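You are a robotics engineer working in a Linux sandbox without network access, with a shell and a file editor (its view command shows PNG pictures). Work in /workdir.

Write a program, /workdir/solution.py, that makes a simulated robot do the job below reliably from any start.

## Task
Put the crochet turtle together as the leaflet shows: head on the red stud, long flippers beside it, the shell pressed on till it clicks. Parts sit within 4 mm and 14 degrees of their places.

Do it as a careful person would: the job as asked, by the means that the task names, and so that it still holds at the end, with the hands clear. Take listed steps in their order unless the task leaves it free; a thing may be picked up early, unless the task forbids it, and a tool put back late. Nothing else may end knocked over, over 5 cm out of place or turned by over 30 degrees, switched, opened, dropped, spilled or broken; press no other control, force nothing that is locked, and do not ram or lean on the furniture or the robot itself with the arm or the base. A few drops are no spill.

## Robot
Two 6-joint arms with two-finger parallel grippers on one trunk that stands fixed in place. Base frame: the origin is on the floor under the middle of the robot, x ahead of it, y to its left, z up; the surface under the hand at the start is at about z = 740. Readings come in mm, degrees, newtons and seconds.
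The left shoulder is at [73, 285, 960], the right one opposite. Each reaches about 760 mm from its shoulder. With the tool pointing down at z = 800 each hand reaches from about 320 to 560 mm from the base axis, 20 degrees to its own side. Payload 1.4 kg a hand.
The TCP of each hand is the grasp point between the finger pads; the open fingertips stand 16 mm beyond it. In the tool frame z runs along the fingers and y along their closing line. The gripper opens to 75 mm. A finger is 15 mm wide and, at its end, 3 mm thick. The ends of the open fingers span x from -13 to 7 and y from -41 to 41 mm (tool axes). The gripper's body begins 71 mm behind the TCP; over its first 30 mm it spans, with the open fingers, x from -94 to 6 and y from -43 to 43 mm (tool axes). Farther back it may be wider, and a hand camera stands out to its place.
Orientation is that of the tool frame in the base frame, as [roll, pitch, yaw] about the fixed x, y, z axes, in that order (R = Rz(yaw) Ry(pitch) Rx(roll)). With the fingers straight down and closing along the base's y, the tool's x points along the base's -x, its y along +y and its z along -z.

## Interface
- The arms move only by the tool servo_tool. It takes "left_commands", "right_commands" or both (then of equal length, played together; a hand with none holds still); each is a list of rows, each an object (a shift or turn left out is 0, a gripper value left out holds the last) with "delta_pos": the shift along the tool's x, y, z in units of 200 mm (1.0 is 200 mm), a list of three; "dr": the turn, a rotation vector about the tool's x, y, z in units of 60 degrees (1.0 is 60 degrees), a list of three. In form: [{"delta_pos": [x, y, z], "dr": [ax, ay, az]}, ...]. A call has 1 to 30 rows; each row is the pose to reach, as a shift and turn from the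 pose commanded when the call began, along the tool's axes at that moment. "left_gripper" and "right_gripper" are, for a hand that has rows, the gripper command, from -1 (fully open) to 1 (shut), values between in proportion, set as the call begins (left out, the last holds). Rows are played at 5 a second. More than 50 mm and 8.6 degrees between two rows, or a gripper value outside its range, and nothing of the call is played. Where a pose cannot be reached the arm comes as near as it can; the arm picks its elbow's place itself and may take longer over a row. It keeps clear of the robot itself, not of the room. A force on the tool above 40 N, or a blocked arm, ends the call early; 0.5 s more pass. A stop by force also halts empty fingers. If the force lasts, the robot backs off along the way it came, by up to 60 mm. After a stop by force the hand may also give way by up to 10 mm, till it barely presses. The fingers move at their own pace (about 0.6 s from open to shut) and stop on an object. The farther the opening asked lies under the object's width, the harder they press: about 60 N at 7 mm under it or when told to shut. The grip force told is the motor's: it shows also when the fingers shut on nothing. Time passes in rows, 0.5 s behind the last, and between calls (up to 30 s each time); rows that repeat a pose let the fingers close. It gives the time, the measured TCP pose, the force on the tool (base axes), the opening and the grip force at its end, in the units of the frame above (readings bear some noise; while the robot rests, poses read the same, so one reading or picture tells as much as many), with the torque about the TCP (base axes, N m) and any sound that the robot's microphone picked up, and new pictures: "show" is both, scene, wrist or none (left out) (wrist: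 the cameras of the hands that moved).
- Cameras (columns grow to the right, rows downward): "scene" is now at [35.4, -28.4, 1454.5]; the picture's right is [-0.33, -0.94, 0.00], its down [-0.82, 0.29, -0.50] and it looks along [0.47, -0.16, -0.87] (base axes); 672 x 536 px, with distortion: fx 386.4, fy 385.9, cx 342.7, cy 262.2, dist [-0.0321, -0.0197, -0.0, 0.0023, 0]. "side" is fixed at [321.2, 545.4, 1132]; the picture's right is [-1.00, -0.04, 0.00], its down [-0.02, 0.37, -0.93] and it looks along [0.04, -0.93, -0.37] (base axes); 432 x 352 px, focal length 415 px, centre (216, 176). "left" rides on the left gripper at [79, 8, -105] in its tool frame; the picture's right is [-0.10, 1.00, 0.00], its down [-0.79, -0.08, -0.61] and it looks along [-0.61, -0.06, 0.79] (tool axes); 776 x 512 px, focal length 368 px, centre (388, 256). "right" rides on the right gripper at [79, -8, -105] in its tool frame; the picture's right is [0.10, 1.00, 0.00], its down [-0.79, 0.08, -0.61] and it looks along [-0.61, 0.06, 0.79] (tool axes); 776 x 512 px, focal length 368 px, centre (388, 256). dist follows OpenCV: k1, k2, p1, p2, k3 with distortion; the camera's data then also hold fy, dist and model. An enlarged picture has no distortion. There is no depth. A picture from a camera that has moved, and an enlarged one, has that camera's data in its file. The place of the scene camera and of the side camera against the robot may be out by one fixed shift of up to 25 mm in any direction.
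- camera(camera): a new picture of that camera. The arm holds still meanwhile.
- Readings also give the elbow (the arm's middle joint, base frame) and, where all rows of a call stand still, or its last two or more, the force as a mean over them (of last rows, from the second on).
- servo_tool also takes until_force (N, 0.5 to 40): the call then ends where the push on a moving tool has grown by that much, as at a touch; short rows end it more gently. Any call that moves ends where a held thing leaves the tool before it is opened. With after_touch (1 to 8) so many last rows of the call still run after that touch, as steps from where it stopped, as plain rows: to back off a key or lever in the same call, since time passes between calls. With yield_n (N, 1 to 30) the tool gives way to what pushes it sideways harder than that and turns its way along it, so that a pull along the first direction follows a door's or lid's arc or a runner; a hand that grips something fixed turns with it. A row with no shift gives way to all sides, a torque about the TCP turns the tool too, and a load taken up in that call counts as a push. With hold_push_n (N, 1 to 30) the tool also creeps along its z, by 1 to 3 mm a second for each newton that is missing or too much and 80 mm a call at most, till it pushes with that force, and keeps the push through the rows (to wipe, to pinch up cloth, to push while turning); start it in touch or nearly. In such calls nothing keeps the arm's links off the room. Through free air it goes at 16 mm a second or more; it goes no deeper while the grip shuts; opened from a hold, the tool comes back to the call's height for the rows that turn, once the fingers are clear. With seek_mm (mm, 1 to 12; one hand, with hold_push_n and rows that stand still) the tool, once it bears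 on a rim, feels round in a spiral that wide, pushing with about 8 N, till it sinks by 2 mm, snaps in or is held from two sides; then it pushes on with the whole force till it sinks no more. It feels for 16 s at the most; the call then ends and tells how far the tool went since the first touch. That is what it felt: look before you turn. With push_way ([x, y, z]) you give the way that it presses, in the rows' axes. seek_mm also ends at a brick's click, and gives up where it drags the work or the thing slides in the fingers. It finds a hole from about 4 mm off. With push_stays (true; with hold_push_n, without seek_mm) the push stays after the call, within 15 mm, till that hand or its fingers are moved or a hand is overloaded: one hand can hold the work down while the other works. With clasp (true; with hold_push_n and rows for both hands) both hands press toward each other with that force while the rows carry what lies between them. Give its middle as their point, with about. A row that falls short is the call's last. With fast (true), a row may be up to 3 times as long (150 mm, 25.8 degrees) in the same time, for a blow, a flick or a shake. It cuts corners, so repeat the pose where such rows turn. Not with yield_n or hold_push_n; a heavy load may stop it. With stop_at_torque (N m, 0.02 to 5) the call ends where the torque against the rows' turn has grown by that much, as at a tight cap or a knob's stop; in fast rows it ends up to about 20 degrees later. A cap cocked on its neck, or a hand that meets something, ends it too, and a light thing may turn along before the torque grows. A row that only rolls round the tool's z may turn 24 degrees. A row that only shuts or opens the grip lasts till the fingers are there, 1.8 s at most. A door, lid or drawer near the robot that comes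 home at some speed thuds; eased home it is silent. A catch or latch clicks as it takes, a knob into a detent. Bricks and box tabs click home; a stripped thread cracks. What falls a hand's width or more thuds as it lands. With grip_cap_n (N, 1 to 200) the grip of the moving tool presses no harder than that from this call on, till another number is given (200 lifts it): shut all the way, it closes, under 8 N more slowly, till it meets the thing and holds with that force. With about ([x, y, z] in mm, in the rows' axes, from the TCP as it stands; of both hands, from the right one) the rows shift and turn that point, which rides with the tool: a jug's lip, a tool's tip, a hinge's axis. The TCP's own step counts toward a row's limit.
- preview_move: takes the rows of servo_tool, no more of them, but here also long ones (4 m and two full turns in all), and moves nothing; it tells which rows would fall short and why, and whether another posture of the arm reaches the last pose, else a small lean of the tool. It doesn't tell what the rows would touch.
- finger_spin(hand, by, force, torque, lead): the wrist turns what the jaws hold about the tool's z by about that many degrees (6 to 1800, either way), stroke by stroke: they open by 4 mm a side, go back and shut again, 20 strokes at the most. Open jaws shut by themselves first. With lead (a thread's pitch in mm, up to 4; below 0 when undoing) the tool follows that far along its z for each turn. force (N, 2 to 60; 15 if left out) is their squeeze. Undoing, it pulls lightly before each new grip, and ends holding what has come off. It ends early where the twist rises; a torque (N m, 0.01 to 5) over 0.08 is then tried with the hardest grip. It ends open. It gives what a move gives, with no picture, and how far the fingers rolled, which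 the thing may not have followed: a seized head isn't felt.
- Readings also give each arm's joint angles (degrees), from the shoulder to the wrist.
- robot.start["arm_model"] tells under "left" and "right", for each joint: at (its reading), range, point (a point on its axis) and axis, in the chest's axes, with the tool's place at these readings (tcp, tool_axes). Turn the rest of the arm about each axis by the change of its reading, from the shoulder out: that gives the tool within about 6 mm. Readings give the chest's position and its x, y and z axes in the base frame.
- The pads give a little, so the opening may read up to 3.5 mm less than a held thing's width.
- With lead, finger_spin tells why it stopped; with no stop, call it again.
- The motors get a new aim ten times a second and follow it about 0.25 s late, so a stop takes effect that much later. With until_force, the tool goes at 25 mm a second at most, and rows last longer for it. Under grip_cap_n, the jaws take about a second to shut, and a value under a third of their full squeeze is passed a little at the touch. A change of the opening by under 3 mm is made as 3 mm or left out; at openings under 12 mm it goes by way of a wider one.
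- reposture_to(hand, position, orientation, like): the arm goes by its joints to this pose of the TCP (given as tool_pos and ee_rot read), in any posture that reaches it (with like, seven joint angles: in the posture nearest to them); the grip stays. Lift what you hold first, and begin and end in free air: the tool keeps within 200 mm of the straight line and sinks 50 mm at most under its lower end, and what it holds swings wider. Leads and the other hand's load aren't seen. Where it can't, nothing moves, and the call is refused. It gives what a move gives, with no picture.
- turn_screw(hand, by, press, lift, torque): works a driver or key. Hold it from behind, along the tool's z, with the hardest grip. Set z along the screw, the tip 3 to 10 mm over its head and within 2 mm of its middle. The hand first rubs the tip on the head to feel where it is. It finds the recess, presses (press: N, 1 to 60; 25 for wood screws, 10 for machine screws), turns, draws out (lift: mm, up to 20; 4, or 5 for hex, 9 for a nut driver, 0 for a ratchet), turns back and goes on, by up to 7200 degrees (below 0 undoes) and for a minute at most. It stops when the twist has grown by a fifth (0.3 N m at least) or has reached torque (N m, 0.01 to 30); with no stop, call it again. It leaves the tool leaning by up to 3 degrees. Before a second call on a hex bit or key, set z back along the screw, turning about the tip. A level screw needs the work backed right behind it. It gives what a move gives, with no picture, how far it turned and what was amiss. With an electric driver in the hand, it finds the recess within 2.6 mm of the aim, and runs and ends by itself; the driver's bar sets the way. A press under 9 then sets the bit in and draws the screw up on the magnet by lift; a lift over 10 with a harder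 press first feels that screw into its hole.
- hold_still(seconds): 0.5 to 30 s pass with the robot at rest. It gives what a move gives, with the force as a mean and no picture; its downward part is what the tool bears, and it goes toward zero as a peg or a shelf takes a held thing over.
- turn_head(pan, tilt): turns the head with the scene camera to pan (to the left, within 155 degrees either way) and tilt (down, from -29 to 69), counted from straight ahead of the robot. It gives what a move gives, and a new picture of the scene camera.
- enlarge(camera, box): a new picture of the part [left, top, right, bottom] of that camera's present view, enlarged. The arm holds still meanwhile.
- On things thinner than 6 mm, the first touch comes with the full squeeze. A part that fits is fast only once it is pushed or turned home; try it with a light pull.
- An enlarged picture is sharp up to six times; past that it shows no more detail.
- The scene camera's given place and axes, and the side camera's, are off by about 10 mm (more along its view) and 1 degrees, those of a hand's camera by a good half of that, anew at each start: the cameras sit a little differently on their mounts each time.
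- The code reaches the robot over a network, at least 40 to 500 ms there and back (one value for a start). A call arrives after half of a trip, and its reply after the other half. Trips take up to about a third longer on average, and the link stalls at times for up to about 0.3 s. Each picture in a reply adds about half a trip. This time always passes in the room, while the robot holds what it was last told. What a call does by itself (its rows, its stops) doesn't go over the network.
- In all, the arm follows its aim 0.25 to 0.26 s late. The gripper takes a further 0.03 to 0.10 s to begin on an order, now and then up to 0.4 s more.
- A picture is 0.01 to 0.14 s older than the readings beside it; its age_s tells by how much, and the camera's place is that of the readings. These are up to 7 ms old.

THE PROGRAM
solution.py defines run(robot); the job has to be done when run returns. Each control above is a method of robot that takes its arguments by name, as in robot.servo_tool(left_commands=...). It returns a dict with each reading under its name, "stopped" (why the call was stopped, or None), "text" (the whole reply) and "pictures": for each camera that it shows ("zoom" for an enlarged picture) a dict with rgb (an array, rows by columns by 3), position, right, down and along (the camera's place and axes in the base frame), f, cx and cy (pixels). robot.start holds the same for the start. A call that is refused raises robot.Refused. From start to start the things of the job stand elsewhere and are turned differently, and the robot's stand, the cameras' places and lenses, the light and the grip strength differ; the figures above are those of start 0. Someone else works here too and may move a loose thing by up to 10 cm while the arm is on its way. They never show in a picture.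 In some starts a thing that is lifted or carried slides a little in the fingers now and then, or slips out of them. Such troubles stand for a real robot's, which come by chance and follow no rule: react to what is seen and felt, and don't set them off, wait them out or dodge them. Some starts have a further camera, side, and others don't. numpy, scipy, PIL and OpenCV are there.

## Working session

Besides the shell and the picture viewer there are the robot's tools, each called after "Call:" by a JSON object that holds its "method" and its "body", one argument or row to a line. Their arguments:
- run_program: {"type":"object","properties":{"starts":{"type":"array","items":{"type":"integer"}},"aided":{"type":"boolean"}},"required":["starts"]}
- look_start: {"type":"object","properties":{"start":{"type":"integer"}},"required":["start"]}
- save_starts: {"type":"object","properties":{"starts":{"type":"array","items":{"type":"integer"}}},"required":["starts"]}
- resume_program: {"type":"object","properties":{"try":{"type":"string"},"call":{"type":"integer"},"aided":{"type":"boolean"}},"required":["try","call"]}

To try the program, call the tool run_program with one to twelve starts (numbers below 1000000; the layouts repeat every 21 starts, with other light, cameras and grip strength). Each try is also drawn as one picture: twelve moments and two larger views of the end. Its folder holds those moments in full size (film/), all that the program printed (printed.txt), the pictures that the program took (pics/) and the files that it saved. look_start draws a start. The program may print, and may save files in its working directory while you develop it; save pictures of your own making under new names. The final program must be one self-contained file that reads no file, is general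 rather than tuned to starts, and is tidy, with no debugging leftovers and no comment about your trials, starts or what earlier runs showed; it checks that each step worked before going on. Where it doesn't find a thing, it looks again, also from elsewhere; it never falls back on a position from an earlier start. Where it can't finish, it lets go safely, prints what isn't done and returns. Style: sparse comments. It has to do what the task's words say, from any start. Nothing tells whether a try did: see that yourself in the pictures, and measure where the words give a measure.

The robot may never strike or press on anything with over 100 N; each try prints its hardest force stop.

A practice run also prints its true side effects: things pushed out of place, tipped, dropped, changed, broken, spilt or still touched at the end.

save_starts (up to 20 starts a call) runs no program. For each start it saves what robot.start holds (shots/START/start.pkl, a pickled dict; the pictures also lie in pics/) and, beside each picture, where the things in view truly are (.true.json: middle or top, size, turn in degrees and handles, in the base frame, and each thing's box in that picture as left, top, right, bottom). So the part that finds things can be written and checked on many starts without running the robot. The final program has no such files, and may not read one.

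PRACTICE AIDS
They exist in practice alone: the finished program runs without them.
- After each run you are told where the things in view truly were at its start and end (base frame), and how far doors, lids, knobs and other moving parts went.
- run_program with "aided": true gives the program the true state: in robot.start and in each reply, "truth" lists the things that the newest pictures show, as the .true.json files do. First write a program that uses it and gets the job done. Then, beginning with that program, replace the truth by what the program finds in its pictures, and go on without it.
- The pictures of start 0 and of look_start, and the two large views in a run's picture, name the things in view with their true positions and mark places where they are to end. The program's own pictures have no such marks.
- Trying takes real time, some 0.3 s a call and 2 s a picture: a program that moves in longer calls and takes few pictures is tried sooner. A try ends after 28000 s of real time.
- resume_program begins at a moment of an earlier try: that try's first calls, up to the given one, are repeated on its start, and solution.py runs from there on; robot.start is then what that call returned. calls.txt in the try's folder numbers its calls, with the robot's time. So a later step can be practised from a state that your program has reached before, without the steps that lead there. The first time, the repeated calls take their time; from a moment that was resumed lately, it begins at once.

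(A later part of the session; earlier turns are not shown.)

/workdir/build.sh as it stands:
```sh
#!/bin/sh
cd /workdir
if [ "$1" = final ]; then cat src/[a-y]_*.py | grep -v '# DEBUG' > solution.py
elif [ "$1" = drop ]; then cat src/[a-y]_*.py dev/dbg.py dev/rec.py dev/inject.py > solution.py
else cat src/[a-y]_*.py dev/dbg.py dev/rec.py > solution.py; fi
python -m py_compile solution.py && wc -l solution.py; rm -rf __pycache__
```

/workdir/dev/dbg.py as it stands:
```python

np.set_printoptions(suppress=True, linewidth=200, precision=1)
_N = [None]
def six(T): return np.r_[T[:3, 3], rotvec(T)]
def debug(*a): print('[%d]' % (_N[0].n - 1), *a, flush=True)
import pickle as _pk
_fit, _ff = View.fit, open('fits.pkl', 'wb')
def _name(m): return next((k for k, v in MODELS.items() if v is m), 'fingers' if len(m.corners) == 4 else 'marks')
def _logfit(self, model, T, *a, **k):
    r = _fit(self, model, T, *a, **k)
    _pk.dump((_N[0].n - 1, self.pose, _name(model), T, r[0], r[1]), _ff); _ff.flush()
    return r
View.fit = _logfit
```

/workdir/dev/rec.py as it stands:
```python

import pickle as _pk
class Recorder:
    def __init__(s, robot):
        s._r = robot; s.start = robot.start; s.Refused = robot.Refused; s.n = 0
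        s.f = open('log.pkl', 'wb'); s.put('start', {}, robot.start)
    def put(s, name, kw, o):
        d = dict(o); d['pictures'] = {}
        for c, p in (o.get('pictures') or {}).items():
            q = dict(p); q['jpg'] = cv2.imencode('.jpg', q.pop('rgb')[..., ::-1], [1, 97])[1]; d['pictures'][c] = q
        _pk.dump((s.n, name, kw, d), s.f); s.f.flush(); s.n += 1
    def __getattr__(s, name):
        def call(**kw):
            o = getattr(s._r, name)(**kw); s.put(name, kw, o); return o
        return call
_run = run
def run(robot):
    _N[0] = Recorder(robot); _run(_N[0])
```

```bash
cd /workdir && cat src/a_shapes.py src/d_table.py src/e_plan.py
```

```text
"""Assembles the crochet turtle: head, long flippers, short flippers, tail, shell.

The head camera surveys the table. Every grasp and every fit is steered by a hand
camera, in whose pictures the outlines of small 3D models are matched.
Lengths are in mm, angles in degrees, poses are 4 x 4 matrices.
"""
from collections import Counter, defaultdict, namedtuple
from contextlib import suppress
from itertools import product

import cv2
import numpy as np
from numpy.linalg import inv, norm
from scipy import ndimage
from scipy.spatial import ConvexHull
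from scipy.spatial.transform import Rotation

TABLE = 740.0
FLOOR, STUD_TOP, STUD_RING, RIM_TOP = 10.2, 21.1, 40.0, 21.7
EYELET = np.array([0, 0, 14.0])
SEATS = [("head", 0), ("long", 54), ("long", -54), ("short", 130), ("short", -130), ("tail", 180)]
NAMES = dict(belly="belly", head="head", long="long flipper", short="short flipper", tail="tail", shell="shell")


class Trouble(Exception):
    pass


# Geometry

def frame(R=None, p=(0, 0, 0)):
    T = np.eye(4)
    T[:3, :3] = np.eye(3) if R is None else R
    T[:3, 3] = p
    return T


def rot(v):
    return cv2.Rodrigues(np.radians(np.asarray(v, float)))[0]


def rotvec(T):
    return Rotation.from_matrix(T[:3, :3]).as_rotvec(degrees=True)


def shift(x=0, y=0, z=0):
    return frame(None, (x, y, z))


def turn(x=0, y=0, z=0):
    return frame(rot([x, y, z]))


def flat(x, y, yaw, z=TABLE):
    return frame(rot([0, 0, yaw]), (x, y, z))


def apply(T, points):
    """Points moved by a pose, or by each of a stack of poses."""
    return np.asarray(points) @ T[..., :3, :3].swapaxes(-1, -2) + (T[:3, 3] if T.ndim == 2 else T[:, None, :3, 3])


def yaw_of(T):
    return np.degrees(np.arctan2(T[1, 0], T[0, 0]))


def tilt_of(T):
    return np.degrees(np.arccos(np.clip(T[2, 2], -1, 1)))


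def wrap(angle):
    return (angle + 180) % 360 - 180


def level(T):
    return flat(T[0, 3], T[1, 3], yaw_of(T))


# Models: sets of convex pieces. A tint is log brightness, log green/red, log blue/green.

TINTS = dict(wood=(-0.5, -0.42, -0.62), green=(-0.8, 0.35, -1.3), red=(-0.8, -1.7, 0.0),
             grey=(0.0, -0.1, -0.15), white=(0.05, -0.1, -0.15), top=(0.3, -0.1, -0.15),
             hole=(-0.5, -0.15, -0.2), cream=(0.0, -0.17, -0.38), red_hole=(-1.1, -1.5, -0.1),
             teal=(-1.1, 1.0, -0.15), yellow=(-0.4, -0.4, -1.4), pink=(-0.6, -1.7, 0.7),
             dark=(-3.5, -0.1, -0.1))
TINT_NAMES, TINT_TABLE = list(TINTS), np.array(list(TINTS.values()))


class Model:
    def __init__(self, pieces):
        self.tints = [TINT_NAMES.index(tint) for tint, _ in pieces]
        self.corners = [points for _, points in pieces]
        self.planes = [np.unique(ConvexHull(v).equations.round(6), axis=0) for v in self.corners]


def lathe(profile, x=0, y=0, n=20, arc=None):
    a = np.radians(np.linspace(*arc, n) if arc else np.arange(n) * 360 / n)
    return np.concatenate([np.c_[x + r * np.cos(a), y + r * np.sin(a), np.full(n, z)] for r, z in profile])


def disc(r, z, x=0, y=0, n=20):
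    return lathe([(r, z - 0.3), (r, z + 0.03)], x, y, n)


def bar(x0, x1, half, z0, z1):
    return np.array([(x, y, z) for x in (x0, x1) for y in (-half, half) for z in (z0, z1)], float)


def seat_pose(angle):
    return turn(z=angle) @ shift(x=STUD_RING)


def belly_model():
    pieces = [("cream", lathe([(55.7, 0), (60, 2.8), (60, FLOOR - 0.05)], n=48)), ("grey", disc(52, FLOOR, n=48)),
              ("white", lathe([(10.5, FLOOR), (10.5, 23)])), ("white", lathe([(5.2, 23), (5.2, 33), (3.8, 35)])),
              ("top", disc(3.8, 35))]
    rim = [(51.9, FLOOR), (51.9, 20.1), (54.7, RIM_TOP), (57.5, RIM_TOP), (60, 20.1), (60, FLOOR - 0.1)]
    angles = sorted(angle % 360 for _, angle in SEATS)
    for angle, following in zip(angles, angles[1:] + [360]):
        x, y = seat_pose(angle)[:2, 3]
        r = 4.0 if angle else 4.8
        pieces.append(("white" if angle else "red", lathe([(r, FLOOR), (r, 18.5), (r - 1.2, STUD_TOP)], x, y)))
        if angle:
            pieces.append(("top", disc(r - 1.15, STUD_TOP, x, y)))
        ends = np.linspace(angle + 9.35, following - 9.35, 5)
        pieces += [("cream", lathe(rim, n=3, arc=arc)) for arc in zip(ends, ends[1:])]
    return Model(pieces)


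def limb_model(end, half, high, middle, power, blunt, taper, red=False):
    """The origin lies on the table under the eyelet, with x towards the crocheted body."""
    u = -np.cos(np.linspace(0.06, np.pi - 0.06, 21))[:, None]
    a = np.radians(np.arange(0, 360, 18))
    girth = (1 - abs(u) ** power) ** (1 / blunt) * (1 + taper * u - 0.03 * u * u)
    x = 23.2 + (u + 1) / 2 * (end - 23.2) + 0 * a
    body = np.stack([x, half * girth * np.cos(a), np.maximum(middle + high * girth * np.sin(a), 0)], -1)
    outer, inner, tab, tint = (9.6, 5.7, 6.25, "red") if red else (8.6, 4.38, 6.5, "white")
    low, top = 10.9, 17.1
    pieces = [("green", body.reshape(-1, 3)), (tint, lathe([(outer, low), (outer, top)], n=28)),
              (tint, bar(inner + 1, 31.8, tab, low, top)), ("red_hole" if red else "hole", disc(inner, top + 0.05))]
    if not red:
        pieces += [("top", disc(outer + 0.01, top, n=28)), ("top", bar(inner + 1, 31.81, 6.51, top - 0.3, top + 0.03))]
    return Model(pieces)


def shell_model():
    dome = [(60.3, 0), (60.3, 3.8), (59.5, 11), (52.1, 21.2), (43.7, 26.9), (30.4, 33.5), (9, 39.4)]
    pieces = [("teal", lathe(dome, n=48)), ("pink", lathe([(11.8, 38.5), (13.5, 43.8), (14.8, 54.8), (9, 60.6)]))]
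    for r, z in (60.1, 3.8), (45.9, 25.6):
        cord = [(r + 2.4 * np.cos(b), z + 2.4 * np.sin(b)) for b in np.radians(np.arange(0, 360, 45))]
        pieces += [("yellow", lathe(cord, n=3, arc=(a, a + 20))) for a in range(0, 360, 20)]
    return Model(pieces)


def finger_sections(opening):
    sections = [(-6.2, 6.0, 0.1, 2.7, 12.5), (-28, 5.8, 0.8, 7.5, -13.5), (-51.5, 6.3, 2.4, 23.9, -53.6)]
    one = np.array([[(back, inner, z), (front, inner, z), (front, outer, z), (back + 5, outer, z)]
                    for back, front, inner, outer, z in sections]) + [0, opening / 2, 0]
    return one, one * [1, -1, 1]


def finger_model(opening):
    return Model([("dark", f[i:i + 2].reshape(-1, 3)) for f in finger_sections(opening) for i in (0, 1)])


MODELS = dict(belly=belly_model(), shell=shell_model(),
              head=limb_model(73.6, 21.25, 24.0, 13.5, 1.85, 3.26, 0, red=True),
              long=limb_model(88.7, 15.75, 11.5, 7.9, 2.23, 3.25, -0.15),
              short=limb_model(62.8, 15.25, 12.2, 8.2, 2.07, 2.99, 0),
              tail=limb_model(65.0, 9.1, 7.95, 8.0, 2.13, 3.22, -0.53))


# Surveying the table

# Circles x, radius and height that cover each part.
FOOTPRINTS = dict(head=[(0, 10, 17), (15, 8, 17), (43, 20, 38), (53, 20, 38)],
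                  long=[(0, 9, 17), (15, 7, 17), (38, 15, 20), (55, 16, 20), (75, 14, 19)],
                  short=[(0, 9, 17), (15, 7, 17), (38, 15, 21), (48, 15, 21)],
                  tail=[(0, 9, 17), (15, 7, 17), (33, 11, 17), (46, 9, 16), (59, 6, 13)],
                  belly=[(0, 60, 23), (0, 11, 35)], shell=[(0, 63, 20), (0, 50, 33), (0, 32, 40), (0, 15, 61)])
# Hues of the top view, relative to the table's wood.
HUES = dict(wood=(0, 0), green=(0.57, -0.53), white=(0.22, 0.35), teal=(1.22, 0.34), red=(-1.0, 0.5))
CELL = 2.0
XS, YS = np.arange(140, 780, CELL), np.arange(-700, 460, CELL)
GRID = np.stack(np.broadcast_arrays(XS[:, None], YS, TABLE + 10), -1)
PLATE_FRONT, PLATE_TOP = 186, 852
UPRIGHT = (20, 20, 0.5, 0.3, 0.3, 20)


class Part:
    def __init__(self, kind, pose):
        self.kind, self.pose, self.name, self.model = kind, pose, NAMES[kind], MODELS[kind]

    def circles(self):
        return np.array([[*apply(self.pose, (x, 0, high)), r] for x, r, high in FOOTPRINTS[self.kind]])

    def skirt(self):
        """Points round the part's foot, in its own frame."""
        return np.concatenate([lathe([(r, 0)], x, n=int(6 + r / 3)) for x, r, _ in FOOTPRINTS[self.kind]])

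    def middle(self):
        return apply(self.pose, self.skirt()).mean(0)

    def distance(self, points):
        """How far the nearest of the points keeps from the part's model."""
        points = apply(inv(self.pose), points)
        return min((points @ planes[:, :3].T + planes[:, 3]).max(1).min() for planes in self.model.planes)


def limb_at(belly, seat):
    return Part(seat[0], belly @ seat_pose(seat[1]))


def gap(points, parts):
    """How far each set of points keeps from the parts."""
    least = np.full(points.shape[:-2], 1e3)
    for x, y, top, r in (circle for part in parts for circle in part.circles()):
        across = np.hypot(points[..., 0] - x, points[..., 1] - y) - r
        least = np.minimum(least, np.maximum(across, points[..., 2] - top).min(-1))
    return least


def top_view(views):
    """A mask over GRID for each hue; later pictures cover earlier ones."""
    label = np.full(GRID.shape[:2], -1)
    for view in views:
        q, depth = view.project(np.eye(4), GRID)
        tint = tint_of(view.sample(q))
        seen = view.inside(q) & (depth > 50)
        seen &= tint[..., 0] > np.median(tint[seen][:, 0]) - 2
        core = seen & (abs(GRID[..., 0] - 400) < 130) & (abs(GRID[..., 1]) < 400)
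        hue = tint[seen][:, 1:] - np.median(tint[core][:, 1:], axis=0)
        label[seen] = norm(hue[:, None] - np.array(list(HUES.values())), axis=2).argmin(1)
    return {name: label == i for i, name in enumerate(HUES)}


def share(mask, points):
    """The share of each set of points that falls on the mask."""
    i = np.clip(np.rint((points[..., 0] - XS[0]) / CELL), 0, len(XS) - 1).astype(int)
    j = np.clip(np.rint((points[..., 1] - YS[0]) / CELL), 0, len(YS) - 1).astype(int)
    return mask[i, j].mean(-1)


class Table:
    """The parts in the given views, and the table's bounds: wall, near edge and the leaflets' foot.

    The belly's last known pose stands in for it while other parts hide it or its red stud.
    """

    def __init__(self, views, filled, last_belly=None):
        self.wood = top_view(views)["wood"]
        labels, _ = ndimage.label(ndimage.binary_opening(self.wood, np.ones((5, 5))))
        top = labels == np.bincount(labels.ravel(), labels.ravel() > 0).argmax()
        self.near = np.median(XS[top[:, abs(YS) < 300].argmax(0)])
        self.wall = np.percentile(YS[top[abs(XS - self.near - 160) < 130].argmax(1)], 65)
        self.far = ndimage.grey_opening(ndimage.grey_closing((top * XS[:, None]).max(0), 70), 50)
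        self.far[YS < self.wall + 30] = np.interp(self.wall + 30, YS, self.far)
        self.filled, self.last_belly = filled, last_belly
        self.belly, self.shell, self.seated, self.loose = None, None, {}, []
        self.add(views)

    def add(self, views):
        """Adds the missing parts that these views show."""
        inside = (GRID[..., 0] > self.near) & (GRID[..., 0] < self.far) & (GRID[..., 1] > self.wall)
        self.views, self.masks = views, {name: mask & inside for name, mask in top_view(views).items()}
        self.shell = self.shell or self.find_shell()
        self.belly = self.belly or self.find_belly()
        if self.belly:
            for seat in self.filled:
                limb = limb_at(self.belly.pose, seat)
                green = share(self.masks["green"], apply(limb.pose, lathe([(3, 0), (7, 0)], 43)))
                if green > 0.3 or self.covered(limb):
                    self.seated.setdefault(seat, limb)
            self.loose += self.find_limbs()
        for limb in self.loose:
            if gap(limb.middle()[None], self.parts(limb, self.shell)) < 4:
                limb.pose = shift(z=18) @ level(limb.pose)

    def complete(self):
        return len(self.parts()) == len(SEATS) + 2

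    def covered(self, part):
        return bool(self.shell) and gap(apply(part.pose, part.skirt()), [self.shell]) < -15

    def neighbours(self, part, within):
        skirt = apply(level(part.pose), part.skirt())
        return [other for other in self.parts(part) if gap(skirt, [other]) < within]

    def crowded(self, part):
        """Whether a loose limb lies on another part, or too near one for the usual grasp."""
        return part in self.loose and bool(self.neighbours(part, 8))

    def parts(self, *without):
        parts = [self.belly, self.shell, *self.seated.values(), *self.loose]
        return [part for part in parts if part and part not in without]

    def view_of(self, T):
        return min(self.views, key=lambda view: abs(view.project(T, (0, 0, 0))[0] / view.size - 0.5).max())

    def match(self, kind, T, slack=UPRIGHT):
        return self.view_of(T).fit(MODELS[kind], T, (8, 5, 3, 2, 1.5), slack)

    def disc_of(self, mask, radius, least):
        kernel = cv2.getStructuringElement(cv2.MORPH_ELLIPSE, (int(radius / CELL) * 2 + 1,) * 2)
        cover = cv2.filter2D(mask.astype(np.float32), -1, kernel / kernel.sum())
        return GRID.reshape(-1, 3)[cover.argmax(), :2] if cover.max() > least else None

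    def find_belly(self):
        centre = self.disc_of(self.masks["white"] | self.masks["red"], 58, 0.55)
        if centre is not None:
            poses = [flat(*centre, yaw) for yaw in range(0, 360, 4)]
            stud = lathe([(2, 0), (4, 0), (7, 0)], STUD_RING, n=8)
            red = share(self.masks["red"], np.array([apply(T, stud) for T in poses]))
            if red.max() > 0.1:
                return Part("belly", self.match("belly", poses[red.argmax()])[0])
        if self.last_belly is not None:
            last = Part("belly", self.last_belly)
            if self.covered(last) or centre is not None and norm(centre - last.pose[:2, 3]) < 20:
                return last

    def find_shell(self):
        centre = self.disc_of(self.masks["teal"] & (GRID[..., 1] < 400), 62, 0.55)
        if centre is not None:
            return Part("shell", flat(*self.match("shell", flat(*centre, 0))[0][:2, 3], 0))

    def find_limbs(self):
        """Lays each kind of limb, turned every way, on the green patches."""
        green = self.masks["green"]
        white = self.masks["white"] * np.where(gap(GRID[..., None, :], [self.belly]) < 0, 0.5, 1)
        centres = GRID[::2, ::2][(ndimage.distance_transform_edt(green) * CELL > 5)[::2, ::2]]
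        guesses = []
        for kind in dict(SEATS):
            body = MODELS[kind].corners[0]
            rim = body[ConvexHull(body[:, :2]).vertices] * [1, 1, 0]
            middle = (rim.max(0) + rim.min(0)) / 2
            out = (rim - middle) / norm(rim - middle, axis=1)[:, None]
            tab = np.array([(x, y, 0) for x in (6, 10, 14, 18) for y in (-4, 0, 4)])
            for yaw in range(0, 360, 10):
                def on(mask, points):
                    return share(mask, centres[:, None] + apply(turn(z=yaw), points - middle))
                score = on(green, rim - 2 * out) - on(green, rim + 5 * out)
                score += 0.6 * on(self.masks["red"] if kind == "head" else white, tab)
                guesses += [(score[i], kind, *centres[i, :2], yaw, middle) for i in np.flatnonzero(score > 0.75)]
        limbs, taken = [], [*self.seated.values(), *self.loose]
        for _, kind, x, y, yaw, middle in sorted(guesses, key=lambda guess: -guess[0]):
            wanted = sum(name == kind for name, _ in SEATS) - sum(limb.kind == kind for limb in taken)
            if wanted and gap(np.array([[x, y, TABLE]]), taken) > 3:
                taken.append(Part(kind, flat(x, y, yaw) @ shift(*-middle)))
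                limbs.append(Part(kind, level(self.match(kind, taken[-1].pose)[0])))
        return limbs

    def room(self, points):
        """How far each set of points keeps from the wall, the leaning leaflets and the robot's plate."""
        x, y, z = np.moveaxis(points, -1, 0)
        leaflet = 0.8 * (np.interp(y, YS, self.far) + 0.55 * (z - TABLE) - x)
        plate = np.maximum(x - PLATE_FRONT, z - PLATE_TOP)
        return np.min([y - self.wall - 12, leaflet - 8, plate], axis=(0, -1))


# Planning

# Where each part is gripped: how far along it, its width there, the height of its middle.
GRIPS = dict(head=(47, 42, 14), long=(47, 31, 8), short=(43, 30, 8), tail=(35, 20, 7.5),
             belly=(0, 21, 17.5), shell=(0, 28, 46.5))
FINGERTIP, STAND_OFF = 12.5, 55
LEANS = list(product((0, -15, 15, -30, 30), (0, -12, 12, -23, 23)))
Move = namedtuple("Move", "hand grasp part goal seat", defaults=[None])


class Grasp:
    def __init__(self, kind, yaw=0, pitch=0, roll=0, grip=None, sink=4.5):
        x, self.width, z = grip or GRIPS[kind]
        self.middle = np.array([x, 0, z])
        z += 6 * np.sin(np.radians(abs(pitch))) + self.width / 2 * np.sin(np.radians(abs(roll))) - sink
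        self.pose = shift(x, 0, z) @ turn(z=yaw) @ turn(x=roll) @ turn(y=pitch) @ DOWN @ shift(z=-FINGERTIP)
        self.opening = self.width + (8 if grip else 15)
        self.cost = abs(pitch) / 25 + abs(roll) / 7 + (4.5 - sink) / 5 + abs(x - GRIPS[kind][0]) / 60
        self.kind, self.angles = kind, (yaw, pitch, roll)

    def on(self, part):
        """The tool's pose, which doesn't tilt with a part that lies askew."""
        x, y, z = apply(part.pose, self.middle)
        return flat(x, y, yaw_of(part.pose), z) @ shift(*-self.middle) @ self.pose


def grasps(kind, leans=((0, 0),)):
    yaws = range(0, 360, 20) if kind in ("belly", "shell") else (0, 180)
    return [Grasp(kind, yaw, *lean) for lean in leans for yaw in yaws]


def hand_outline(opening):
    """Points on the fingers, the gripper's body, the camera and the wrist."""
    y = opening / 2
    half = np.array([(-6, y + 3, FINGERTIP), (6, y + 3, FINGERTIP), (0, y, FINGERTIP), (6, y + 8, -13),
                     (-28, y + 8, -13), (-40, y + 14, -29), (-51, y + 20, -45), (6, y + 20, -45), (-70, 30, -39),
                     (-94, 43, -57), (-94, 0, -57), (6, 43, -71), (100, 22, -105), (-44, 50, -166), (-94, 30, -166)])
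    return np.r_[half, half * [1, -1, 1]]


def finger_points(opening):
    corners = np.array([np.linspace(finger[0], finger[1], 7) for finger in finger_sections(opening)])
    return np.r_[corners, (corners + np.roll(corners, 1, axis=2)) / 2].reshape(-1, 3)


def roomiest(limb, grasp, others, tried):
    """Moves a grasp along a crowded limb to where the fingers have room to come down and close."""
    def worth(option):
        tool = option.on(limb)
        swept = apply(tool, np.r_[finger_points(option.opening), finger_points(option.width)])
        room = [part.distance(swept) for part in others]
        room += [swept[:, 2].min() - TABLE, limb.distance(apply(tool, finger_points(option.width + 5)))]
        debug('    option', option.middle[0], round(option.cost, 1), round(min(room[:-2]), 1), np.array(room[-2:]))  # DEBUG
        return min(*room, 2) - option.cost - 1.5 * tried[option.middle[0]]

    grips = [(x, 2 * r, EYELET[2] if x < 20 else grasp.middle[2]) for x, r, _ in FOOTPRINTS[limb.kind]]
    return max((Grasp(limb.kind, *grasp.angles, grip, sink) for grip in grips for sink in (4.5, 1.5, -1.5)), key=worth)


def places(xs, ys, yaws):
    return np.array([flat(*place) for place in product(xs, ys, yaws)])


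class Planner:
    """Chooses the next move. Costs count roughly in moves; inf stands for impossible."""

    def __init__(self, table, hands, tried):
        self.table, self.hands, self.tried = table, hands, tried
        self.todo = [seat for seat in SEATS if seat not in table.seated]

    def cost(self, hand, grasp, poses, obstacles=(), margin=2):
        """The margin is the spare angle that the joints need; below zero the hand may also come nearer to things."""
        tools = poses @ grasp.pose
        spare = np.minimum(hand.spare(tools), hand.spare(tools @ shift(z=-STAND_OFF)))
        points = hand.outline(tools, hand_outline(grasp.opening))
        above = hand.outline(tools @ shift(z=-STAND_OFF), hand_outline(grasp.opening))
        clear = np.min([gap(points, obstacles), self.table.room(points), self.table.room(above)], axis=0)
        cost = grasp.cost + np.maximum(0, 14 - spare) / 10 + np.maximum(0, 8 - clear) / 8
        cost += 0.7 * self.tried[grasp.kind][hand.name, grasp.angles]
        return np.where((spare > margin) & (clear > 5 * min(margin, 0) - 3), cost, np.inf)

    def ways(self, part, choice, margin=2):
        """Cost, hand and grasp of the ways to take a part, the best first."""
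        pose = shift(z=25 * self.table.crowded(part)) @ part.pose
        ways = [(self.cost(hand, grasp, pose, self.table.parts(part), margin), hand, grasp)
                for hand in self.hands for grasp in choice]
        return sorted((way for way in ways if way[0] < np.inf), key=lambda way: way[0])

    def seat_costs(self, bellies, seat, margin=2):
        """For each hand, the cost of filling a seat with the belly at these poses."""
        poses = bellies @ seat_pose(seat[1])
        supported = (poses @ shift(x=50))[..., 0, 3] > self.table.near + 12
        fits = supported & (self.table.room(apply(poses, limb_at(np.eye(4), seat).skirt())) > 0)
        costs = [self.cost(hand, Grasp(seat[0]), poses, (), margin) for hand in self.hands]
        return np.where(fits, costs, np.inf)

    def in_the_way(self, part, bellies, seats):
        """Whether a part lies so near the place of the belly or these limbs that fingers have no room."""
        bodies, fingers = [self.table.belly.skirt()], [self.table.belly.skirt()]
        for seat in seats:
            limb, grasp = limb_at(np.eye(4), seat), Grasp(seat[0])
            bodies.append(apply(limb.pose, limb.skirt()))
            fingers.append(apply(limb.pose @ grasp.pose, hand_outline(grasp.opening)))
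        bodies, fingers = (gap(apply(bellies, np.concatenate(points)), [part]) for points in (bodies, fingers))
        return (bodies < 16) | (fingers < 7)

    def relay(self, part, site):
        """Moves a part to a free spot, if possible one from which it can go straight to its seat."""
        table = self.table
        spots = places(np.arange(table.near + 15, 600, 25), np.arange(table.wall + 40, 400, 25), range(0, 360, 30))
        turtle = [Part("belly", site)] + [limb_at(site, seat) for seat in SEATS]
        obstacles = table.parts(part) + turtle
        skirts = apply(spots, part.skirt())
        free = (skirts[..., 0].min(1) > table.near + 10) & (share(table.wood, skirts) > 0.8)
        spots, clear = spots[free], np.minimum(gap(skirts[free], obstacles), table.room(skirts[free]) + 5)
        spots, clear = spots[clear > 25], clear[clear > 25]
        choice = grasps(part.kind, LEANS)
        ways = (self.ways(part, choice) or self.ways(part, choice, -1))[:10]
        if not ways or not len(spots):
            raise Trouble(f"no way to move the {part.name} was found")
        seats = [seat for seat in self.todo if seat[0] == part.kind][:1]
        finishers = self.seat_costs(site, seats[0]) if seats else [
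            min(self.cost(hand, grasp, site) for grasp in grasps(part.kind)) for hand in self.hands]
        ready, onward = np.full(len(spots), 20.0), []
        for hand, finish in zip(self.hands, finishers):
            costs = [self.cost(hand, grasp, spots, obstacles, 6) for grasp in grasps(part.kind)]
            ready = np.minimum(ready, finish + (costs[0] if seats else np.min(costs, axis=0)))
            onward += costs
        value = np.min([ready] + [1.5 + cost + (cost + ready).min() for cost in onward], axis=0)
        value += np.maximum(0, 42 - clear) / 40
        value += sum(norm((spots - T)[:, :2, 3], axis=1) for T in (part.pose, site)) / 600
        totals = np.array([value + cost + self.cost(hand, grasp, spots, obstacles, 6) for cost, hand, grasp in ways])
        i, j = np.unravel_index(totals.argmin(), totals.shape)
        if totals[i, j] == np.inf:
            raise Trouble(f"no free spot for the {part.name} was found")
        return Move(*ways[i][1:], part, spots[j])

    def move_belly(self):
        """Takes the bare belly to where its seats are within reach, after clearing that place."""
        table, belly = self.table, self.table.belly
        if table.seated:
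            return self.relay(list(table.seated.values())[-1], belly.pose)
        sites = places(np.arange(table.near + 70, 500, 12), range(-180, 181, 20), range(0, 360, 8))
        costs = np.array([self.seat_costs(sites, seat, 6) for seat in SEATS])
        easiest = costs.min(1)
        total = np.minimum(easiest, 6).sum(0) + 2 * np.minimum(easiest, 3).max(0) + easiest[0]
        best = total.argsort()[:1500]
        sites, costs, total = sites[best], costs[..., best], total[best]
        others = table.parts(belly)
        for part in others:
            own = [i for i, seat in enumerate(SEATS) if seat[0] == part.kind]
            direct = np.zeros(len(sites), bool)
            for _, hand, _ in self.ways(part, [Grasp(part.kind)]):
                direct |= (costs[own, self.hands.index(hand)] < np.inf).any(0)
            total += 0.5 * ~direct + self.in_the_way(part, sites, SEATS) * (0.5 + 0.5 * direct if own else 2)
        total += norm((sites - belly.pose)[:, :2, 3], axis=1) / 300
        choice = grasps("belly", LEANS[::5])
        ways = (self.ways(belly, choice) or self.ways(belly, choice, -1))[:40]
        totals = np.array([total + cost + self.cost(hand, grasp, sites, (), 6) for cost, hand, grasp in ways])
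        if not ways or totals.min() == np.inf:
            raise Trouble("no place for the belly was found")
        i, j = np.unravel_index(totals.argmin(), totals.shape)
        for part in others:
            if self.in_the_way(part, sites[j], []):
                return self.relay(part, sites[j])
        return Move(*ways[i][1:], belly, sites[j])

    def next_move(self):
        table, belly = self.table, self.table.belly.pose
        if any(table.covered(part) for part in table.parts(table.shell)):
            return self.relay(table.shell, belly)
        if not self.todo:
            return self.shell_move()
        margin = 0 if table.seated or self.tried["belly"] else 3
        costs = np.array([self.seat_costs(belly, seat, margin) for seat in self.todo])
        debug('seat costs', costs.T.round(1).tolist())  # DEBUG
        if costs.min(1).max() == np.inf:
            return self.move_belly()
        seat, finish = self.todo[0], dict(zip(self.hands, costs[0]))
        blockers = [part for part in table.parts(table.belly, *table.seated.values())
                    if self.in_the_way(part, belly, [seat])]
        limbs = [limb for limb in table.loose if limb.kind == seat[0]]
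        if not limbs:
            raise Trouble(f"the {NAMES[seat[0]]} wasn't found")
        options = [(cost + finish[hand], Move(hand, grasp, limb, belly, seat))
                   for limb in limbs if set(blockers) <= {limb} and not table.crowded(limb)
                   for cost, hand, grasp in self.ways(limb, [Grasp(seat[0])])]
        cost, move = min(options, key=lambda option: option[0], default=(np.inf, None))
        return move if cost < costs[0].min() + 2 else self.relay((blockers or limbs)[0], belly)

    def shell_move(self):
        shell, belly = self.table.shell, self.table.belly.pose
        if not shell:
            raise Trouble("the shell wasn't found")
        goals = places(belly[:1, 3], belly[1:2, 3], range(0, 360, 10))
        options = []
        for cost, hand, grasp in self.ways(shell, grasps("shell")):
            rolls = abs(hand.joints(goals @ grasp.pose)[:, 5]) + abs(hand.joints(shell.pose @ grasp.pose)[5])
            totals = cost + self.cost(hand, grasp, shift(z=RIM_TOP) @ goals, (), 4) + rolls / 200
            options.append((totals.min(), Move(hand, grasp, shell, goals[totals.argmin()], "shell")))
        cost, move = min(options, key=lambda option: option[0], default=(np.inf, None))
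        return move if cost < 4 else self.relay(shell, belly)
```

```bash
cd /workdir && rm -rf dev/src_v8 && cp -r src dev/src_v8 && ./build.sh final && python /tmp/unused.py; awk 'length>120 {print FILENAME": "FNR": "length}' solution.py; grep -nE 'debug|DEBUG|six\(|open\(|pickle' solution.py; grep -n '#' solution.py
```

```text
1461 solution.py
29:# Geometry
79:# Models: sets of convex pieces. A tint is log brightness, log green/red, log blue/green.
173:# Matching models to pictures
249:            # The tint's logarithm would shift a blurred edge towards its dark side.
394:# The arms
414:        # Limits in the geometric angles of joints(); the elbow keeps off its stretched pose.
571:            # A stretched arm is slow to come to rest.
601:# Surveying the table
603:# Circles x, radius and height that cover each part.
609:# Hues of the top view, relative to the table's wood.
788:# Planning
790:# Where each part is gripped: how far along it, its width there, the height of its middle.
990:# The job
994:# How far one sighting can be trusted: x, y, z, tilt about x and y, yaw.
1028:    # Looking
1126:    # Moving
1225:    # Fitting
1375:    # The whole
```

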